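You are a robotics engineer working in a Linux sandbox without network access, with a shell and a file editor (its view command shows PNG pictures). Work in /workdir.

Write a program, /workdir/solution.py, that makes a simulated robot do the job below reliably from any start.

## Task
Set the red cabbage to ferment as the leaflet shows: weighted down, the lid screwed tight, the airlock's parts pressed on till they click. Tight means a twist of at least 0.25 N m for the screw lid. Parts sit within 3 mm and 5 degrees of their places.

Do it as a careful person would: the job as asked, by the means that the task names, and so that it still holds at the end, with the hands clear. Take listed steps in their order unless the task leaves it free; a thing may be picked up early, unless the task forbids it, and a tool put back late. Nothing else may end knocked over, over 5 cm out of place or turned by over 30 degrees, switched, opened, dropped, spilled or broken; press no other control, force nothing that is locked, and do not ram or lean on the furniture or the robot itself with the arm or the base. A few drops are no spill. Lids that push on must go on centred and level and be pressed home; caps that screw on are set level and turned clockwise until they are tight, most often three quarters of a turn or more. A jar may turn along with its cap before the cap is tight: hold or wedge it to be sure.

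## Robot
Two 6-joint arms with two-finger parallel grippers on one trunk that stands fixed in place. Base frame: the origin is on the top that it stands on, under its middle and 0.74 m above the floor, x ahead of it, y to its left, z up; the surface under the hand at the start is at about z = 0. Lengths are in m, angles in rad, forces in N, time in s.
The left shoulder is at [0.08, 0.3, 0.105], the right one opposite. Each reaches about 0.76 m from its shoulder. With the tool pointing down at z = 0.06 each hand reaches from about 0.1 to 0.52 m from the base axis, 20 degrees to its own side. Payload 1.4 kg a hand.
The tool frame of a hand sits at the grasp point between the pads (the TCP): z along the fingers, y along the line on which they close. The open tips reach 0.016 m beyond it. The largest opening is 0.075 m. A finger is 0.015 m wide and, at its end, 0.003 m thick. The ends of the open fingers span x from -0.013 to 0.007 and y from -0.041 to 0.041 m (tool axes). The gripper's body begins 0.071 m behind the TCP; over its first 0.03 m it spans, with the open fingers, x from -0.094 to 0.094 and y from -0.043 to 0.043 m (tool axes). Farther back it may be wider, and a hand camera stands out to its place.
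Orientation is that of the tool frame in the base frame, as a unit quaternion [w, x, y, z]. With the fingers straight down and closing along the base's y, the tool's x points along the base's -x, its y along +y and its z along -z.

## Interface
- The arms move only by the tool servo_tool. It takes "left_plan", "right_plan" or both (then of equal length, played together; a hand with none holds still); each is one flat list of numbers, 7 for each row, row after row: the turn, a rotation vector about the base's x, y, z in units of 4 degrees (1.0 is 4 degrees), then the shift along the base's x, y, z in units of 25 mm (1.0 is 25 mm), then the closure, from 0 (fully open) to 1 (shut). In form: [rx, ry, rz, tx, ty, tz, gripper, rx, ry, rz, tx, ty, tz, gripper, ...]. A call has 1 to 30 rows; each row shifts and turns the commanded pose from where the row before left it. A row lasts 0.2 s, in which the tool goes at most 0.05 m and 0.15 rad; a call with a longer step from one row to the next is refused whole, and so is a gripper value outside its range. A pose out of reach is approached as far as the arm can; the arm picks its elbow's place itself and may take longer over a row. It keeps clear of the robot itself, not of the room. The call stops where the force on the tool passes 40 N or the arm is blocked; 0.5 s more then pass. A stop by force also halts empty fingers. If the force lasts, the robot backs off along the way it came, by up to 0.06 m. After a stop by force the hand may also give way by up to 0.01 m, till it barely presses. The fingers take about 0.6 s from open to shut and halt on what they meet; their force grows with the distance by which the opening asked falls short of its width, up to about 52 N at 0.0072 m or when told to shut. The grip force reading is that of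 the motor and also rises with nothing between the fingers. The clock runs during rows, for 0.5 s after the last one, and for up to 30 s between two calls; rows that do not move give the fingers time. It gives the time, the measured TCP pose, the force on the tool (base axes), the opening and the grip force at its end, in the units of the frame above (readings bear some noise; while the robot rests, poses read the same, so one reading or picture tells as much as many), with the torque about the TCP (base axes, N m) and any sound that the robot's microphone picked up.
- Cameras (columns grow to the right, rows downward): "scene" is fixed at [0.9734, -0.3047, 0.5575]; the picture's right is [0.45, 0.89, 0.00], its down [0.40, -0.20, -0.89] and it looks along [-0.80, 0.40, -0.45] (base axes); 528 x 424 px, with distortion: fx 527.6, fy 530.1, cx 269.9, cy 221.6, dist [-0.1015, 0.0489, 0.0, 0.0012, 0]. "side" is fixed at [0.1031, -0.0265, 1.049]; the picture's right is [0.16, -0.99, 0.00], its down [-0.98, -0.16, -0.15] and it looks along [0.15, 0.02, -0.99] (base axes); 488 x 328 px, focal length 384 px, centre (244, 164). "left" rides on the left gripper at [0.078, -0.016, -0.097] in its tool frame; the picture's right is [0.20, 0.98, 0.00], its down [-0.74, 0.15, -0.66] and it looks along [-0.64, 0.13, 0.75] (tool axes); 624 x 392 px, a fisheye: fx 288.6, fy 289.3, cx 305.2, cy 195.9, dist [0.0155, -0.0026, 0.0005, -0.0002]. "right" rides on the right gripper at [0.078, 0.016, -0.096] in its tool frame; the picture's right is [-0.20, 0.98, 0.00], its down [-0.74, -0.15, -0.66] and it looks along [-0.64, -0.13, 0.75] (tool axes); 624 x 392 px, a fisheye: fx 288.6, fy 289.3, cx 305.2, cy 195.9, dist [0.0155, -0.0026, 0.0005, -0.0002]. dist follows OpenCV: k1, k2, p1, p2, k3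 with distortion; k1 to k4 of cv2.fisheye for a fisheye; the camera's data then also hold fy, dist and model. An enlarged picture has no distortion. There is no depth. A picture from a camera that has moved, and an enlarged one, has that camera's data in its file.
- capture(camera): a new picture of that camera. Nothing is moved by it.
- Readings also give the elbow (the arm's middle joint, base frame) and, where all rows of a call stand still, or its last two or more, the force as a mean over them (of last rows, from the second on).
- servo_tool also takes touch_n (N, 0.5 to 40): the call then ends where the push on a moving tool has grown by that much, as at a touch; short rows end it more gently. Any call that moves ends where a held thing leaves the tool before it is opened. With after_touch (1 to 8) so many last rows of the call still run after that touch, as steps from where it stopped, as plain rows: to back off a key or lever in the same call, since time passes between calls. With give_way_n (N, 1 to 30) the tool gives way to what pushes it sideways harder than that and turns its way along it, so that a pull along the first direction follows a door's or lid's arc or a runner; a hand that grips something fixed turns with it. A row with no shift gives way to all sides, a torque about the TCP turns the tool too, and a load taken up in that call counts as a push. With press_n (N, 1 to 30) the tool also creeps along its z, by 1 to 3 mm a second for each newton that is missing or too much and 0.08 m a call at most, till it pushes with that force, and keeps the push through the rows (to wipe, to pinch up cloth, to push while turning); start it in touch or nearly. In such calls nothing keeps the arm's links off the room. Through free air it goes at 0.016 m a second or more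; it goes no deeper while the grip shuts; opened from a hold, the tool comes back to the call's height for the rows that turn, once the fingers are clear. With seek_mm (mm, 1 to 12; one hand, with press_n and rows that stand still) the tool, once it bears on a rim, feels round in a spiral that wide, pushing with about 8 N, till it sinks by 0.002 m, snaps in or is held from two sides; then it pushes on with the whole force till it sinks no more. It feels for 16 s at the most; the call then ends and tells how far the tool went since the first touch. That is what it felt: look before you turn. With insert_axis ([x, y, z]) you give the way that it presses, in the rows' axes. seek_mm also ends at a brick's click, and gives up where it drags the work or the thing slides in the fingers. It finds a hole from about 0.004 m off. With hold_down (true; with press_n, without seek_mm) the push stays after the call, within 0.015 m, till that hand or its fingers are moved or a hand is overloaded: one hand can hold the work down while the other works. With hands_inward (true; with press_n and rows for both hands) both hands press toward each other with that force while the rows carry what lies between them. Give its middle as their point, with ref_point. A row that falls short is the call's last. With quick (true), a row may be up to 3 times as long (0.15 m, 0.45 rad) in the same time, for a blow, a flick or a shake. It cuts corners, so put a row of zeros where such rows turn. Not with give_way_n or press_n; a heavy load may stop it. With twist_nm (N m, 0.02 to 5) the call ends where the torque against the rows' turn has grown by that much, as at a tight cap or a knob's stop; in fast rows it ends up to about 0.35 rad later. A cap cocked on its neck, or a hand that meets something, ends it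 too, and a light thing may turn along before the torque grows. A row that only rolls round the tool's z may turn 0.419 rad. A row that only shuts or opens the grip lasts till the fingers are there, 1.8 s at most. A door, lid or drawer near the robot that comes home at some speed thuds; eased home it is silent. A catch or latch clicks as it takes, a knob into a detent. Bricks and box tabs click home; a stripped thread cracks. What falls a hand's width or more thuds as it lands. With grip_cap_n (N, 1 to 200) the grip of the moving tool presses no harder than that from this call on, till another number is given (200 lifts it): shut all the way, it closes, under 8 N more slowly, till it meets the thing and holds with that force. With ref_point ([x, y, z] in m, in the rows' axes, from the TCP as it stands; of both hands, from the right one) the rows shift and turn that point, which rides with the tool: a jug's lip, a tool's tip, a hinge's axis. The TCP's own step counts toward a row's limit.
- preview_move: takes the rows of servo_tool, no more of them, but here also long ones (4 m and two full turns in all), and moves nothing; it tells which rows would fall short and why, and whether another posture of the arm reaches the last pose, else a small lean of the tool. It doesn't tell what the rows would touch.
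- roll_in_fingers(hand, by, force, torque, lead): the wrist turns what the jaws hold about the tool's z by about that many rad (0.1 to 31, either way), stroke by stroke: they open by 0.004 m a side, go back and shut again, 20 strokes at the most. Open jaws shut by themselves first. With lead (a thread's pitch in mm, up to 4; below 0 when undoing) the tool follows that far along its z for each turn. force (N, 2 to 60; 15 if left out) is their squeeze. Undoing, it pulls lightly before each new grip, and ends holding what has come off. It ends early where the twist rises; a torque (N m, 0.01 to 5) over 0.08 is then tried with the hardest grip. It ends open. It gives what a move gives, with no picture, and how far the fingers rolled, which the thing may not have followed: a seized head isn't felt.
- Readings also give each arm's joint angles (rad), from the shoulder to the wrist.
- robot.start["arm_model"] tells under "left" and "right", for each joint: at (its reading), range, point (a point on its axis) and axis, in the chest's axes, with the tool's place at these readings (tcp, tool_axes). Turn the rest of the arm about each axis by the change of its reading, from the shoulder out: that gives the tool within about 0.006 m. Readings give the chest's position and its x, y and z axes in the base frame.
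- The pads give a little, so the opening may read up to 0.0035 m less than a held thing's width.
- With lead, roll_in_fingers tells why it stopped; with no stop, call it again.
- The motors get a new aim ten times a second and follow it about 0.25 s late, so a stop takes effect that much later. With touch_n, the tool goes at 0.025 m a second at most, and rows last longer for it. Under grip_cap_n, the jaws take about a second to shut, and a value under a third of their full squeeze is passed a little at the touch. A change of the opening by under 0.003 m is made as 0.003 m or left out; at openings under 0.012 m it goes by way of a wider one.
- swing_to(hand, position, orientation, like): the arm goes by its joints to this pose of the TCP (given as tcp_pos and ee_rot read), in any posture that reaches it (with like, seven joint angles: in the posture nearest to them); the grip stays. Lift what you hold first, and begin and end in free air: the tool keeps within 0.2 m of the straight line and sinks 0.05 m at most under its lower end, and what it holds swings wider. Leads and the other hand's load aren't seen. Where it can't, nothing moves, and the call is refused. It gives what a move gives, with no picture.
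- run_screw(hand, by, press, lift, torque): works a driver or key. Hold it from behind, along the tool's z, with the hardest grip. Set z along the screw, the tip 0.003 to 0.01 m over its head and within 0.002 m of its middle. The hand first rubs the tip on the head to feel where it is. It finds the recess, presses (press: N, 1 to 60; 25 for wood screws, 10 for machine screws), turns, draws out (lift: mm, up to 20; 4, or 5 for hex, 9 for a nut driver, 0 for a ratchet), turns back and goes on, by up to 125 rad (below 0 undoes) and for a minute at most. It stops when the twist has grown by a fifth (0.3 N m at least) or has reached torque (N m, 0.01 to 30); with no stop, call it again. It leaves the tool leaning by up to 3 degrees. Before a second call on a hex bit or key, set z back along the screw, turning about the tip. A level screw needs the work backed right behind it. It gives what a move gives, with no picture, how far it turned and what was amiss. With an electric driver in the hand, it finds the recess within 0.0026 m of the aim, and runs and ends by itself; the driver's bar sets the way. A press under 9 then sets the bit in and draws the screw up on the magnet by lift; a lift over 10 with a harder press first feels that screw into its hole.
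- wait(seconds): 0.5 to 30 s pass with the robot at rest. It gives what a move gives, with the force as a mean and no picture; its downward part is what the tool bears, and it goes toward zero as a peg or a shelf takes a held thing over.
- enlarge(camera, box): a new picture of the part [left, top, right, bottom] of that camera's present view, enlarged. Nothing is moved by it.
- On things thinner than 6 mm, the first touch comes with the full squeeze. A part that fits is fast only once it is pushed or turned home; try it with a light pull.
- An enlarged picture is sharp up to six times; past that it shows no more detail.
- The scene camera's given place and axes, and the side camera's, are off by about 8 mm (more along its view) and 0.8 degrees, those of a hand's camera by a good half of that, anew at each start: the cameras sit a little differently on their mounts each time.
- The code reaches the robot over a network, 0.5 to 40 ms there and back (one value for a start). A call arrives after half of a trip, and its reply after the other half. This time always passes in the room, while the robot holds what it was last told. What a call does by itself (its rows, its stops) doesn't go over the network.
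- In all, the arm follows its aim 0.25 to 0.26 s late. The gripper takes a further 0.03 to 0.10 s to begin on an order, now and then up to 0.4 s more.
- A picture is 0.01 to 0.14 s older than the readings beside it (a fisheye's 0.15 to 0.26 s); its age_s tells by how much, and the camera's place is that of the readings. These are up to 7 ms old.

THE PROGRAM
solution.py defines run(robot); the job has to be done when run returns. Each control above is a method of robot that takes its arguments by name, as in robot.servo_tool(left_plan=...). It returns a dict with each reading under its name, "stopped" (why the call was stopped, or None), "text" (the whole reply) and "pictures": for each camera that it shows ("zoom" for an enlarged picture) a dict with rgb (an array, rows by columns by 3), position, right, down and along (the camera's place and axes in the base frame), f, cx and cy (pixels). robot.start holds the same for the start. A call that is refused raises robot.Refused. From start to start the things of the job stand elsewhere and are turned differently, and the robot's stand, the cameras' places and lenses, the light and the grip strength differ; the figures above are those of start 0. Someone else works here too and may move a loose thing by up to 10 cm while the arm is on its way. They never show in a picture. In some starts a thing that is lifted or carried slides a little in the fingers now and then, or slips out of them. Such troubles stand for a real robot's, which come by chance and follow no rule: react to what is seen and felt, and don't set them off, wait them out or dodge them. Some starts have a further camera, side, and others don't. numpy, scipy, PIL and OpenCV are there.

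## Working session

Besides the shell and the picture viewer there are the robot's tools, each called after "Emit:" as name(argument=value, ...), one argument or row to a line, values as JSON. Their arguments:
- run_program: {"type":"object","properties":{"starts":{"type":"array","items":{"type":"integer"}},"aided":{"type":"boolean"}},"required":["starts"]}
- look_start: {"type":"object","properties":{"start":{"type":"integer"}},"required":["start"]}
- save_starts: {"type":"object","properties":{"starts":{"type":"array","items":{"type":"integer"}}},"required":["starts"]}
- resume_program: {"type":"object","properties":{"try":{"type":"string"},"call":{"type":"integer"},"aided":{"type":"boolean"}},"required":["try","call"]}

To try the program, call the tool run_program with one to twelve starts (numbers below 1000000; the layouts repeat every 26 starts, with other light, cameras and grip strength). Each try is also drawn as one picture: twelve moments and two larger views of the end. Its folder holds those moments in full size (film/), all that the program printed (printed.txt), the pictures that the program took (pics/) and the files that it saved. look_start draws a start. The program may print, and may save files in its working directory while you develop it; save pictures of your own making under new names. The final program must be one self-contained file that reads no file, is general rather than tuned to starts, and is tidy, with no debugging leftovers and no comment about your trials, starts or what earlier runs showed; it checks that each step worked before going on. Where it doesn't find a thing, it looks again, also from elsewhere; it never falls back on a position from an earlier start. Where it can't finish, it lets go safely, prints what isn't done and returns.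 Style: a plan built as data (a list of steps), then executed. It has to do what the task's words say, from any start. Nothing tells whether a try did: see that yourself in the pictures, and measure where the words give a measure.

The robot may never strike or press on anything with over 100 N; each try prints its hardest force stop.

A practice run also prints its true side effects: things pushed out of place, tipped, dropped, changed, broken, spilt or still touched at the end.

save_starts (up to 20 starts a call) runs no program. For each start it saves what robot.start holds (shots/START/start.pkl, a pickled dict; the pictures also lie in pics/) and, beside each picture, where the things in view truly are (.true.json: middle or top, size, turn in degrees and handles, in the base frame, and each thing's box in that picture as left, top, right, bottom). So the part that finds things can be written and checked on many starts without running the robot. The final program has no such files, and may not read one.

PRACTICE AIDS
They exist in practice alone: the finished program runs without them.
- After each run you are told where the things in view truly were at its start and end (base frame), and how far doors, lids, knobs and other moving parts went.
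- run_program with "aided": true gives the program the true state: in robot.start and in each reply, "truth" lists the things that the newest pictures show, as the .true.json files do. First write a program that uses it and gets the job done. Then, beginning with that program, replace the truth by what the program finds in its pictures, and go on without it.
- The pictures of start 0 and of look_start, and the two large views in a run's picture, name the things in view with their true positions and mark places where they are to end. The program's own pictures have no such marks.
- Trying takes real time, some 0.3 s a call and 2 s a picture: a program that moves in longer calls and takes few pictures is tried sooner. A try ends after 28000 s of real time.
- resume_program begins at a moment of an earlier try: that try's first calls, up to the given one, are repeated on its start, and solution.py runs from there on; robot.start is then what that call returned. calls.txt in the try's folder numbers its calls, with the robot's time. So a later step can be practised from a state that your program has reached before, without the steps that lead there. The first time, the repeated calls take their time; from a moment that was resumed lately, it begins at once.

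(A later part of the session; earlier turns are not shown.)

```bash
cd /workdir && cat src/b_vision.py; cat dev/tail.py; cat dev/x.py; cat dev/f1.py; cat build.sh
```

```text
# ---------------------------------------------------------------- shapes and pictures

class Revolved:
    """A solid of revolution about its z axis."""

    def __init__(self, kind):
        self.solid = np.array(kind.solid) * MM
        self.lines = [self.solid] + [np.array(line) * MM for line in kind.clear]
        self.corners = corners = np.unique(np.vstack(self.lines), axis=0)
        self.radius, self.height = corners.max(axis=0)
        self.size = max(self.radius, self.height / 2)
        wide, high = (corners > np.array([self.radius, self.height]) - 3.5 * MM).T
        self.shoulders = {(self.radius, corners[wide, 1].max()), (corners[high, 0].max(), self.height)}

    def middle(self, pose):
        return pose.outer(self.height / 2 * UP)

    def span(self, pose):
        """The heights of its lowest and its highest point."""
        heights = pose.p[2] + self.corners[:, 1] * pose.axis[2]
        dips = self.corners[:, 0] * np.hypot(*pose.axis[:2])
        return (heights - dips).min(), (heights + dips).max()

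    def resting(self, axes, place):
        """Its pose with these axes, its middle over place and its lowest point at that height."""
        turned = Pose(R=axes)
        return turned + (place - np.r_[self.middle(turned)[:2], self.span(turned)[0]])

    def edges(self, eye, spacing):
        """Points and tangents on its rims and on its outline as seen from eye."""
        rows = []
        bearing, away = np.arctan2(eye[1], eye[0]), np.hypot(eye[0], eye[1]) + 1e-9
        for line in self.lines:
            for r, z in np.unique(line[line[:, 0] > 0], axis=0):
                a = np.linspace(0, 2 * np.pi, int(np.clip(6.3 * r / spacing, 10, 400)), False)
                cos, sin = np.cos(a), np.sin(a)
                rows.append(np.c_[r * cos, r * sin, z + 0 * a, -sin, cos, 0 * a])
            for (r0, z0), (r1, z1) in zip(line, line[1:]):
                count = int(abs(z1 - z0) * away / np.linalg.norm(eye) / spacing)
                graze = (r0 + (r1 - r0) * (eye[2] - z0) / (z1 - z0)) / away if count else 1
                if abs(graze) < 1:
                    for a in bearing + np.arccos(graze) * np.array([-1, 1]):
                        out = np.array([np.cos(a), np.sin(a), 0])
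                        rows.append(segment(r0 * out + z0 * UP, r1 * out + z1 * UP, count))
        return np.hsplit(np.vstack(rows), 2)

    def hides(self, points, eye):
        x, y, z = points.T
        dx, dy, dz = unit(eye - points).T
        hidden = np.zeros(len(points), bool)
        for (r0, z0), (r1, z1) in zip(self.solid, self.solid[1:]):
            if z0 == z1:
                t = (z0 - z) / (dz + 1e-12)
                r = np.hypot(x + t * dx, y + t * dy)
                hidden |= (t > 0.6 * MM) & ((r - r0) * (r - r1) < 0)
                continue
            slope = (r1 - r0) / (z1 - z0)
            r, dr = r0 + slope * (z - z0), slope * dz
            a, b = dx * dx + dy * dy - dr * dr + 1e-12, x * dx + y * dy - r * dr
            square = b * b - a * (x * x + y * y - r * r)
            for t in (np.outer([-1, 1], np.sqrt(np.abs(square))) - b) / a:
                height = z + t * dz
                hidden |= (square > 0) & (t > 0.6 * MM) & ((height - z0) * (height - z1) < 0)
        return hidden


class Fingers:
    """The two fingers at some opening, in the tool's frame."""
    OUTLINE = MM * np.array([(6.8, 22.8, -59.5), (8.6, 20.9, -51), (8.2, 6.3, -15.2),
                             (7.8, 1.7, 12.1), (6.5, -0.5, 13), (-5, -0.9, 11.3),
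                             (-43.8, 0.9, -33.5)])
    SECTIONS = [[(x, y, z) for x in (back, 9.5) for y in (-1, thick)]
                for back, thick, z in ((-5, 3, 14), (-30, 7.5, -15), (-70, 27, -60))]
    HULLS = [ConvexHull(MM * np.array(a + b)).equations for a, b in zip(SECTIONS, SECTIONS[1:])]
    height = 0.0

    def __init__(self, opening):
        self.half = np.array([0, opening / 2, 0])

    def edges(self, eye, spacing):
        rows = []
        for side in (-1, 1):
            corners = (self.OUTLINE + self.half) * [1, side, 1]
            for a, b in zip(corners, corners[1:]):
                rows.append(segment(a, b, int(1.5 * np.linalg.norm(b - a) / spacing) + 2))
        return np.hsplit(np.vstack(rows), 2)

    def hides(self, points, eye):
        hidden = np.zeros(len(points), bool)
        for mirror in ([1, 1, 1], [1, -1, 1]):
            for planes in self.HULLS:
                outside = (points * mirror - self.half) @ planes[:, :3].T + planes[:, 3]
                rate = ((eye - points) * mirror) @ planes[:, :3].T + 1e-12
                enter = np.where(rate < 0, -outside / rate, 0).max(axis=1, initial=0)
                leave = np.where(rate > 0, -outside / rate, 1).min(axis=1, initial=1)
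                hidden |= enter < leave
        return hidden


def segment(a, b, count):
    share = (np.arange(count)[:, None] + 0.5) / count
    return np.c_[a + share * (b - a), np.tile(unit(b - a), (count, 1))]


@dataclass
class Match:
    """How a shape has to move to lie on a picture's edges."""
    twist: np.ndarray
    information: np.ndarray
    support: float = 0.0


class View:
    """An enlarged picture from a hand's camera. Poses are given in the camera's frame."""
    DIRECTIONS = 12
    FEWEST_POINTS = 25
    LENIENCE = 1.6   # the search goes this much farther than the doubt suggests

    def __init__(self, picture):
        self.f = picture["f"]
        self.centre = np.array([picture["cx"], picture["cy"]]) - 0.5
        self.image = cv2.GaussianBlur(np.asarray(picture["rgb"], np.float32), (0, 0), 0.8)
        self.size = np.array(self.image.shape[1::-1])
        self.maps = {}

    def project(self, points):
        return self.centre + self.f * points[..., :2] / np.maximum(points[..., 2:], MM)

    def shows(self, points):
        pixels = self.project(points)
        return ((pixels > 4) & (pixels < self.size - 5)).all(axis=-1)

    def motion(self, points, pivot):
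        """Pixels that each point moves per unit of twist about pivot."""
        shift = np.zeros((len(points), 2, 3))
        shift[:, 0, 0] = shift[:, 1, 1] = 1
        shift[:, :, 2] = -points[:, :2] / points[:, 2:]
        shift *= self.f / points[:, 2, None, None]
        return np.concatenate([shift, np.cross((points - pivot)[:, None], shift)], axis=2)

    def outline(self, shape, pose, screens=(), spacing=5):
        """Visible edge points of a shape, with their normals in the picture."""
        distance = np.linalg.norm(pose.outer(shape.height * UP))
        points, tangents = shape.edges(pose.inverse().p, spacing * distance / self.f)
        points, tangents = pose.outer(points), tangents @ pose.R.T
        keep = np.flatnonzero(self.shows(points))
        for screen, place in [(shape, pose), *screens][isinstance(shape, Fingers):]:
            keep = keep[~screen.hides(place.inner(points[keep]), place.inverse().p)]
        points = points[keep]
        along = unit(self.project(points + 1e-4 * tangents[keep]) - self.project(points))
        return points, along[:, ::-1] * [-1, 1]

    @staticmethod
    def strength(gradient, brightness):
        return gradient ** 2 / (gradient ** 2 + (0.02 * (brightness + 40)) ** 2)

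    def edges_across(self, pixels, normals, reach):
        """Offsets and strengths of the edges met along each normal."""
        steps = np.arange(-reach - 2, reach + 3)
        lines = pixels[:, None] + steps[:, None] * normals[:, None]
        aside = normals[:, None, ::-1] * [1, -1]
        colour = np.mean([cv2.remap(self.image, np.float32(lines + k * aside), None,
                                    cv2.INTER_LINEAR, borderMode=cv2.BORDER_REPLICATE)
                          for k in (-2, 0, 2)], axis=0)
        slope = np.linalg.norm(colour[:, 2:] - colour[:, :-2], axis=2) / 2
        before, here, after = slope[:, :-2], slope[:, 1:-1], slope[:, 2:]
        peak = (here > before) & (here >= after)
        fine = peak * 0.5 * (before - after) / np.minimum(before - 2 * here + after, -1e-6)
        return steps[2:-2] + fine, peak * self.strength(here, colour[:, 2:-2].mean(axis=2))

    def edge_maps(self, slack):
        """Edge strength for each direction, widened by slack pixels."""
        if not self.maps:
            gx, gy = (cv2.Sobel(self.image, -1, k, 1 - k) / 8 for k in (1, 0))
            cos, sin = (gx * gx - gy * gy).sum(axis=2), 2 * (gx * gy).sum(axis=2)
            slope, angle = np.sqrt(np.hypot(cos, sin)), np.arctan2(sin, cos) / 2
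            y, x = np.indices(slope.shape, dtype=np.float32)
            edge = self.strength(slope, self.image.mean(axis=2))
            for k in (-1, 1):
                edge *= slope >= cv2.remap(slope, x + k * np.cos(angle), y + k * np.sin(angle), 1)
            self.maps[0] = [np.float32(edge * np.clip(6 * np.cos(2 * (angle - a)) - 4.5, 0, 1))
                            for a in np.linspace(0, np.pi, self.DIRECTIONS, False, dtype="f")]
        if slack not in self.maps:
            box = np.ones((2 * slack + 1,) * 2, np.uint8)
            wide = np.array([cv2.blur(cv2.dilate(m, box), (2 * slack - 1,) * 2)
                             for m in self.maps[0]])
            self.maps[slack] = wide - 0.5 * np.roll(wide, self.DIRECTIONS // 2, axis=0)
        return self.maps[slack]

    def rough_support(self, pixels, normals, slack):
        """Edge strength near each of several placings of one outline."""
        angle = np.arctan2(normals[:, 1], normals[:, 0])
        direction = np.round(angle * self.DIRECTIONS / np.pi).astype(int) % self.DIRECTIONS
        x, y = (np.clip(pixels[..., k] + 0.5, 0, self.size[k] - 1).astype(int) for k in (0, 1))
        return self.edge_maps(slack)[direction, y, x].mean(axis=-1)

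    def match(self, shape, pose, covariance, screens=()):
        """The likeliest twist about the shape's origin, given the twist's covariance."""
        points, normals = self.outline(shape, pose, screens)
        if len(points) < self.FEWEST_POINTS:
            return Match(np.zeros(6), np.zeros((6, 6)))
        some = slice(None, None, len(points) // 200 + 1)
        root, prior = np.linalg.cholesky(covariance), np.linalg.inv(covariance)
        lenient = prior / self.LENIENCE ** 2
        seeds = self.seeds(points[some], normals[some], pose.p, self.LENIENCE * root)
        best = max((self.refine(shape, pose, lenient, screens, seed) for seed in seeds),
                   key=lambda m: m.support - 0.004 * m.twist @ lenient @ m.twist)
        twist = np.linalg.solve(best.information + prior, (best.information + lenient) @ best.twist)
        return Match(twist, best.information, best.support)

    def seeds(self, points, normals, pivot, root, slack=4):
        """A few distinct twists that roughly fit, from a random search that narrows down."""
        pixels = np.float32(self.project(points))
        motion = self.motion(points, pivot) @ root
        across = np.einsum("ni,nij->nj", normals, motion)
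        power, modes = np.linalg.eigh(across.T @ across / len(points))
        scale = np.sqrt(np.maximum(power, 1e-9))
        motion = np.float32(motion @ modes).reshape(-1, 6)

        def score(z):
            placings = pixels + (np.float32(z) @ motion.T).reshape(*z.shape[:-1], -1, 2)
            return self.rough_support(placings, normals, slack) - 0.003 * (z * z).sum(axis=-1)

        random = np.random.default_rng(0)
        z = random.normal(size=(int(np.clip(8 * power[-1], 300, 9000)), 6))
        z *= np.where(scale > 0.4 * scale[-1], 1.3, 0.8)
        scores = score(z)
        for keep, stride in ((80, 1.2), (50, 0.8), (40, 0.5), (30, 0.3)):
            jitter = random.normal(size=(keep, 30, 6)) * np.minimum(stride * slack / scale, 0.7)
            jitter[:, 0] = 0
            brood = z[np.argsort(-scores)[:keep], None] + jitter
            scores = score(brood)
            z, scores = brood[np.arange(keep), scores.argmax(axis=1)], scores.max(axis=1)
        chosen = [np.zeros(6)]
        for candidate in z[np.argsort(-scores)]:
            if all(np.linalg.norm((candidate - c) * scale) > 0.6 * slack for c in chosen):
                chosen.append(candidate)
        return [root @ modes @ c for c in chosen[:5]]

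    def refine(self, shape, pose, prior, screens, twist):
        for width in (3, 2, 1.2, 0.8):
            moved = pose.moved(twist)
            points, normals = self.outline(shape, moved, screens)
            if len(points) < self.FEWEST_POINTS:
                return Match(twist, np.zeros((6, 6)))
            offsets, strengths = self.edges_across(self.project(points), normals, int(3 * width + 2))
            rows = np.einsum("ni,nij->nj", normals, self.motion(points, moved.p))
            change = np.zeros(6)
            for _ in range(8):
                miss = offsets - (rows @ change)[:, None]
                pull = strengths * np.exp(-0.5 * (miss / width) ** 2)
                total = pull.sum(axis=1)
                aim = (pull * offsets).sum(axis=1) / (total + 1e-9)
                weight = 0.3 * total / (total + 0.25) / width ** 2
                information = rows.T @ (rows * weight[:, None])
                change = np.linalg.solve(information + prior,
                                         rows.T @ (weight * aim) - prior @ twist)
            twist = twist + change
        return Match(twist, information, self.support(shape, pose.moved(twist), screens))

    def support(self, shape, pose, screens):
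        """The share of the outline that has an edge under it, beyond what chance would give."""
        points, normals = self.outline(shape, pose, screens)
        if len(points) < self.FEWEST_POINTS:
            return 0.0
        pixels = self.project(points)
        outward = np.sign(((pixels - pixels.mean(axis=0)) * normals).sum(axis=1, keepdims=True))
        offsets, strengths = self.edges_across(pixels, normals * outward, 20)

        def share(aside):
            return (strengths * np.exp(-0.5 * ((offsets - aside) / 1.2) ** 2)).max(axis=1).mean()

        chance = np.median([share(aside) for aside in range(6, 20, 2)])
        return (share(0) - chance) / (1 - chance)

    def has_hue(self, points, hue):
        x, y = np.moveaxis(np.clip(self.project(points), 0, self.size - 1).astype(int), -1, 0)
        hsv = cv2.cvtColor(self.image[y, x].reshape(-1, 1, 3) / 255, cv2.COLOR_RGB2HSV)[:, 0]
        fits = ((hsv[:, 0] - hue[0]) % 360 < hue[1] - hue[0]) & (hsv[:, 1] > 0.2)
        return fits.reshape(x.shape)




# ================================================================ development only
import pickle, time, traceback, os, base64
np.set_printoptions(precision=1, suppress=True, linewidth=220)
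TRUE = {'jar': 'red cabbage jar', 'plate': 'press plate', 'weight': 'stoneware weight', 'gasket': 'silicone gasket', 'lid': 'screw lid', 'ring': 'month ring', 'bung': 'rubber bung', 'cup': 'airlock cup', 'float': 'airlock float', 'cap': 'airlock cap'}
T0 = time.time()
class Spy:
    def __init__(s, robot):
        s.r, s.start, s.Refused, s.n, s.truth, s.calls, s.job, s.states = robot, robot.start, robot.Refused, 0, None, [], None, {}
    def __getattr__(s, name):
        def call(**k):
            s.n += 1
            r = getattr(s.r, name)(**k)
            if r.get('truth'): s.truth = r['truth']
            s.calls.append((s.n, name, k, {a: b for a, b in r.items() if a != 'pictures'}))
            if name == 'enlarge':
                s.pic = r['pictures']['zoom']
            elif name == 'servo_tool':
                h = 'left' if 'left_plan' in k else 'right'; rows = np.reshape(k[h + '_plan'], (-1, 7))
                extra = [l for l in r['text'].split('\n') if l and not l.startswith(('left_', 'right_', 'chest', 'clock', 'left joints', 'right joints'))]
                print(f"  #{s.n} t{r['clock']:.0f}/{time.time() - T0:.0f} {h[0]} n{len(rows)} d{rows[:, 3:6].sum(0) * 25} r{rows[:, :3].sum(0) * 4} -> {np.array(r[h + '_tcp_pos']) * 1e3} w{r[h + '_width'] * 1e3:.1f}/{r[h + '_finger_force']:.0f} F{np.array(r[h + '_wrist_force'])} T{r[h + '_torque']}", {a: b for a, b in k.items() if 'plan' not in a} or '', r['stopped'] or '', extra or '')
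            else:
                print(f'  #{s.n}', name, r['text'][:90] if name == 'preview_move' else k, r['stopped'])
            return r
        return call
def snapshot(job):
    w = job.world; nm = lambda x: x.name if x else None
    return pickle.dumps(dict(state=w.state, cov=w.covariance.astype('f8'), last=w.last_joints, sockets={p.name: v for p, v in w.sockets.items()}, sur=w.middle and w.middle.p, worker=job.worker.name, cleared=w.cleared, fallen=[n for n, p in w.parts.items() if p.fallen],
        parts={n: (p.pose and (p.pose.p, p.pose.R), nm(p.holder), p.fitted) for n, p in w.parts.items()},
        grasps={n: ('', p.grasp.taking.p, p.grasp.taking.R, p.grasp.putting.p, p.grasp.putting.R) for n, p in w.parts.items() if p.grasp and p.grasp.putting},
        arms={a.name: dict(closure=a.closure) for a in w.arms}))
def restore(job, blob):
    d = pickle.loads(blob); w = job.world; A = {a.name: a for a in w.arms}
    w.state, w.covariance, w.last_joints = d['state'], d['cov'], d['last']; job.worker = A[d.get('worker', 'left')]
    w.middle = None if d['sur'] is None or not len(d['sur']) else Pose(d['sur']) if len(d['sur']) == 3 else Pose([d['sur'][3][0], d['sur'][0][1], .012])
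    w.cleared = d.get('cleared') or [h[0] for n, h in d.get('homes', {}).items() if not w.parts[n].kind.rest]
    for n, p in w.parts.items(): p.fallen = n in d.get('fallen', ())
    w.sockets = {w.parts[n]: v for n, v in d['sockets'].items()}
    for n, (pose, h, f) in d['parts'].items():
        p = w.parts[n]; p.pose, p.holder, p.fitted = pose and Pose(*pose), A.get(h), f
    for n, g in d.get('grasps', {}).items(): w.parts[n].grasp = Grasp(Pose(g[1], g[2]), Pose(*g[3:]) if len(g) > 4 else Pose(R=g[3]))
    for n, a in d['arms'].items(): A[n].closure = a['closure']
def instrument(job, spy):
    w = job.world; spy.job = job; cur = {}
    def flush():
        if cur.get('im') is not None: cv2.imwrite('ov_%03d.jpg' % cur['n'], cur['im'][::-1, ::-1], [1, 88])
    op = w.photograph
    def photograph(arm, pts):
        flush(); v = op(arm, pts); v.n = spy.n; v.ov = np.ascontiguousarray(spy.pic['rgb'][..., ::-1]); cur.update(n=spy.n, im=v.ov)
        pickle.dump((snapshot(job), arm.name, {a.name: (a.reading.p, a.reading.R, a.joints, a.opening) for a in w.arms}, spy.pic, spy.truth), open('pic_%03d.pkl' % spy.n, 'wb'))
        return v
    w.photograph = photograph
    oc, oo = w.compare, w.observe
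    def compare(arm, view, part):
        r = oc(arm, view, part); cur['m'] = r
        if r[0].support > 0 and cur.get('draw'):
            seen = (w.camera(arm).inverse() @ w.pose(part)).moved(r[0].twist)
            for u in view.project(view.outline(part.shape, seen, w.screens(arm, part), 9)[0]): cv2.circle(view.ov, tuple(int(x * 8) for x in u), 7, (0, 255, 0) if r[0].support > .33 else (0, 0, 255), -1, cv2.LINE_AA, 3)
        return r
    def observe(arm, view, part, *a, **k):
        cur['draw'] = 1; ok = oo(arm, view, part, *a, **k); cur['draw'] = 0; m, _, doubt = cur['m']; P = w.pose(part); c = P.outer(part.shape.height / 2 * UP); msg = ''
        T = [t for t in spy.truth or [] if t['name'] == TRUE[part.name.split()[0]]]
        if T:
            t = min(T, key=lambda t: np.linalg.norm(c - t['centre'])); msg = f"err{(c - t['centre']) * 1e3} truetilt {t['tilt']} yaw {t.get('yaw')}"
        print(f"    @{view.n} {arm.name[0]} {part.name} {'ok' if ok else 'MISS'} s{m.support:.2f} x{m.twist @ np.linalg.solve(doubt, m.twist):.0f} tw{m.twist[:3] * 1e3}{m.twist[3:] / DEG} at{P.p * 1e3} lean{P.axis[:2] / DEG} {msg}")
        return ok
    w.compare, w.observe = compare, observe
    of = w.observe_fingers
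    def fingers(arm, view):
        ok = of(arm, view); print(f'    @{view.n} fingers', ok, w.state[w.at[arm.name, 'mount']][:3] * 1e3); return ok
    w.observe_fingers = fingers
    def wrap(owner, name):
        f = getattr(owner, name)
        def g(*a, **k):
            open('state_%03d.pkl' % spy.n, 'wb').write(snapshot(job))
            print(f'== {name} after #{spy.n}', getattr(a[0], 'name', getattr(a[0], 'part', '')) if a else '', 'cpu %.0f' % time.process_time())
            try: r = f(*a, **k)
            except Setback as e:
                print('!! SETBACK in', name, e); raise
            if name == 'is_seated': print('   SEAT', a[0].name, r, np.array(job.placing(*a[:2])) / [1, 1, DEG] - [a[2].seat, 0, 0])
            if isinstance(r, Grasp): print('   grasp', a[0].name, 'tilt %.0f' % (angle_between(r.taking.axis, -UP) / DEG), 'spin %.0f' % (np.arctan2(r.taking.axis[1], r.taking.axis[0]) / DEG))
            return r
        setattr(owner, name, g)
    for n in WRAP:
        for o in (job, job.hands):
            if hasattr(o, n): wrap(o, n)
    return flush
WRAP = ['carry_out', 'choose_grasp', 'take', 'offer', 'insert', 'lay', 'press', 'screw', 'is_seated', 'recover', 'retire', 'set_down', 'turn_over']
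RESUME = None
def experiment(job, spy): 
    if hasattr(job, 'work'): return job.work(PLAN)
    for step in PLAN:
        if not job.world.parts[step.part].fitted: job.carry_out(step)
def run(robot):
    global RESUME
    spy = Spy(robot)
    if isinstance(RESUME, list):
        RESUME = min(RESUME, key=lambda c: abs(next(r['clock'] for n, _, _, r in pickle.load(open(f'/workdir/runs/{c[0]}/calls.pkl', 'rb'))[::-1] if n <= c[1] and 'clock' in r) - robot.wait(seconds=0.5)['clock']))
    if RESUME:
        first = pickle.load(open(f'/workdir/runs/{RESUME[0]}/first.pkl', 'rb')); spy.start = first
    pickle.dump(spy.start, open('first.pkl', 'wb'))
    job = Job(spy)
    if RESUME:
        restore(job, open(f'/workdir/runs/{RESUME[0]}/state_%03d.pkl' % RESUME[1], 'rb').read()); spy.n = RESUME[1]
        r = spy.wait(seconds=0.5)
        for a in job.world.arms: a.note(r)
    flush = instrument(job, spy)
    try: experiment(job, spy)
    except Exception: print(traceback.format_exc()[-900:])
    finally:
        flush(); pickle.dump(spy.calls, open('calls.pkl', 'wb')); print('-' * 2500)
from dataclasses import replace
def experiment(job, spy):
    w=job.world; P=w.parts; rng=np.random.default_rng(int(spy.start['pictures']['left']['rgb'].sum()))
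    job.lookout.search(job.worker, list(P.values()))
    up={'jar':0,'plate':113,'lid':147,'bung':177,'cup':182}
    for step in PLAN:
        part=P[step.part]
        if step.part=='lid':
            try: job.carry_out(replace(step,action='lay',fall=8))
            except job.troubles as e: print(e)
            if part.holder: return
            continue
        if step.part=='weight 2': continue
        step=replace(step,base='jar',mouth=step.mouth+up[step.base],seat=step.seat+up[step.base])
        for _ in range(3):
            try:
                job.lookout.search(job.worker,[part]) if not part.pose else 0
                job.fetch(part,step); break
            except job.troubles as e: print(e)
        if not part.holder: continue
        try:
            arm=part.holder
            route=job.pilot.route(arm,w.reading_for(arm,job.tool_for(part,P['jar'],step.mouth+22)),arm.opening)
            rows=np.array(arm.rows([arm.links(q)[-1] for q in route[1:]],arm.reading,38*MM)); k=int(rng.integers(3,min(20,len(rows)-5)))
            rows=rows[:k+2]; arm.aim_opening(part.opening(2.5)); rows[k:,6]=arm.closure
            arm.note(spy.servo_tool(**arm.plan(rows))); print('   T drop',part.name,k,arm.reading.p*1e3)
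        except job.troubles as e: print(e)
        part.pose=part.holder=None; w.stack[part]=Pose()
    for number in range(6):
        for arm in w.arms:
            try: job.pilot.travel(arm,job.lookout.station(arm,number),FULL_OPENING)
            except job.troubles as e: print(e); continue
            view=w.photograph(arm,w.camera(arm).outer(job.lookout.WIDE)); print('    WIDE',spy.n)
            for t in list(spy.truth):
                c=w.camera(arm).inner(np.array(t['centre']))
                if number<3 and t['name'] in TRUE.values() and t['tilt']>4 and view.shows(c) and np.linalg.norm(c)<.42:
                    w.photograph(arm,surround(Pose(t['centre']),max(t['size'])/2+.018,-.03,.03)); print('    CLOSE',spy.n,t['name'])
from common import *
import re
names=sys.argv[1].split(',')
for run in sys.argv[2:]:
    run='026_start'+run; txt=open(f'/workdir/runs/{run}/printed.txt').read(); rb,J=load(run); w=J.world
    for n,rest in re.findall(r'WIDE (\d+)((?:\s+CLOSE.*)*)',txt)[:6]:
      for name in names:
        arm,view,pic,truth=at_pic(run,int(n),rb,J)
        if arm.name=='left' and name in ('cup','bung','float'): continue
        part=w.parts[name]; part.fallen=True; part.pose=None; T=[t for t in truth if t['name']==TRUE[name]]; t0=time.time()
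        poses=w.discover(arm,view,part); t1=time.time()-t0
        def tell(p,view):
            w.suppose(part,p,.008); s=w.compare(arm,view,part)[0].support; part.pose=None
            return f"s{s:.2f} e{((part.shape.middle(p)-T[0]['centre'])*1e3).round().astype(int) if T else ''} l{angle_between(p.axis,UP)/DEG:.0f} y{np.arctan2(p.axis[1],p.axis[0])/DEG:.0f}"
        c=re.search(r'CLOSE (\d+) '+TRUE[name],rest); msg=f"{len(poses)} "+(tell(poses[0],view) if poses else '-')
        if c and poses:
            arm,view,pic,truth=at_pic(run,int(c[1]),rb,J); part.fallen=True; part.pose=None
            q=w.sift(arm,view,part,poses); msg+=' => '+(tell(q[0],view) if q else '-')
            o=[p for p in q if p.axis@q[0].axis<.8]; msg+=' / '+tell(o[0],view)[:5] if o else ''
        print(run[9:],n,name,f"T{T[0]['tilt'] if T else '?'}",'in' if c else 'out','%.0fs'%t1,re.sub(r' +',' ',msg),flush=True)
#!/bin/bash
# usage: build.sh [extra files]  (dev build);  build.sh final
cd /workdir
if [ "$1" = final ]; then cat src/*.py > solution.py; else cat src/*.py dev/tail.py "$@" > solution.py; fi
python3 -c "import ast;ast.parse(open('/workdir/solution.py').read())"
```

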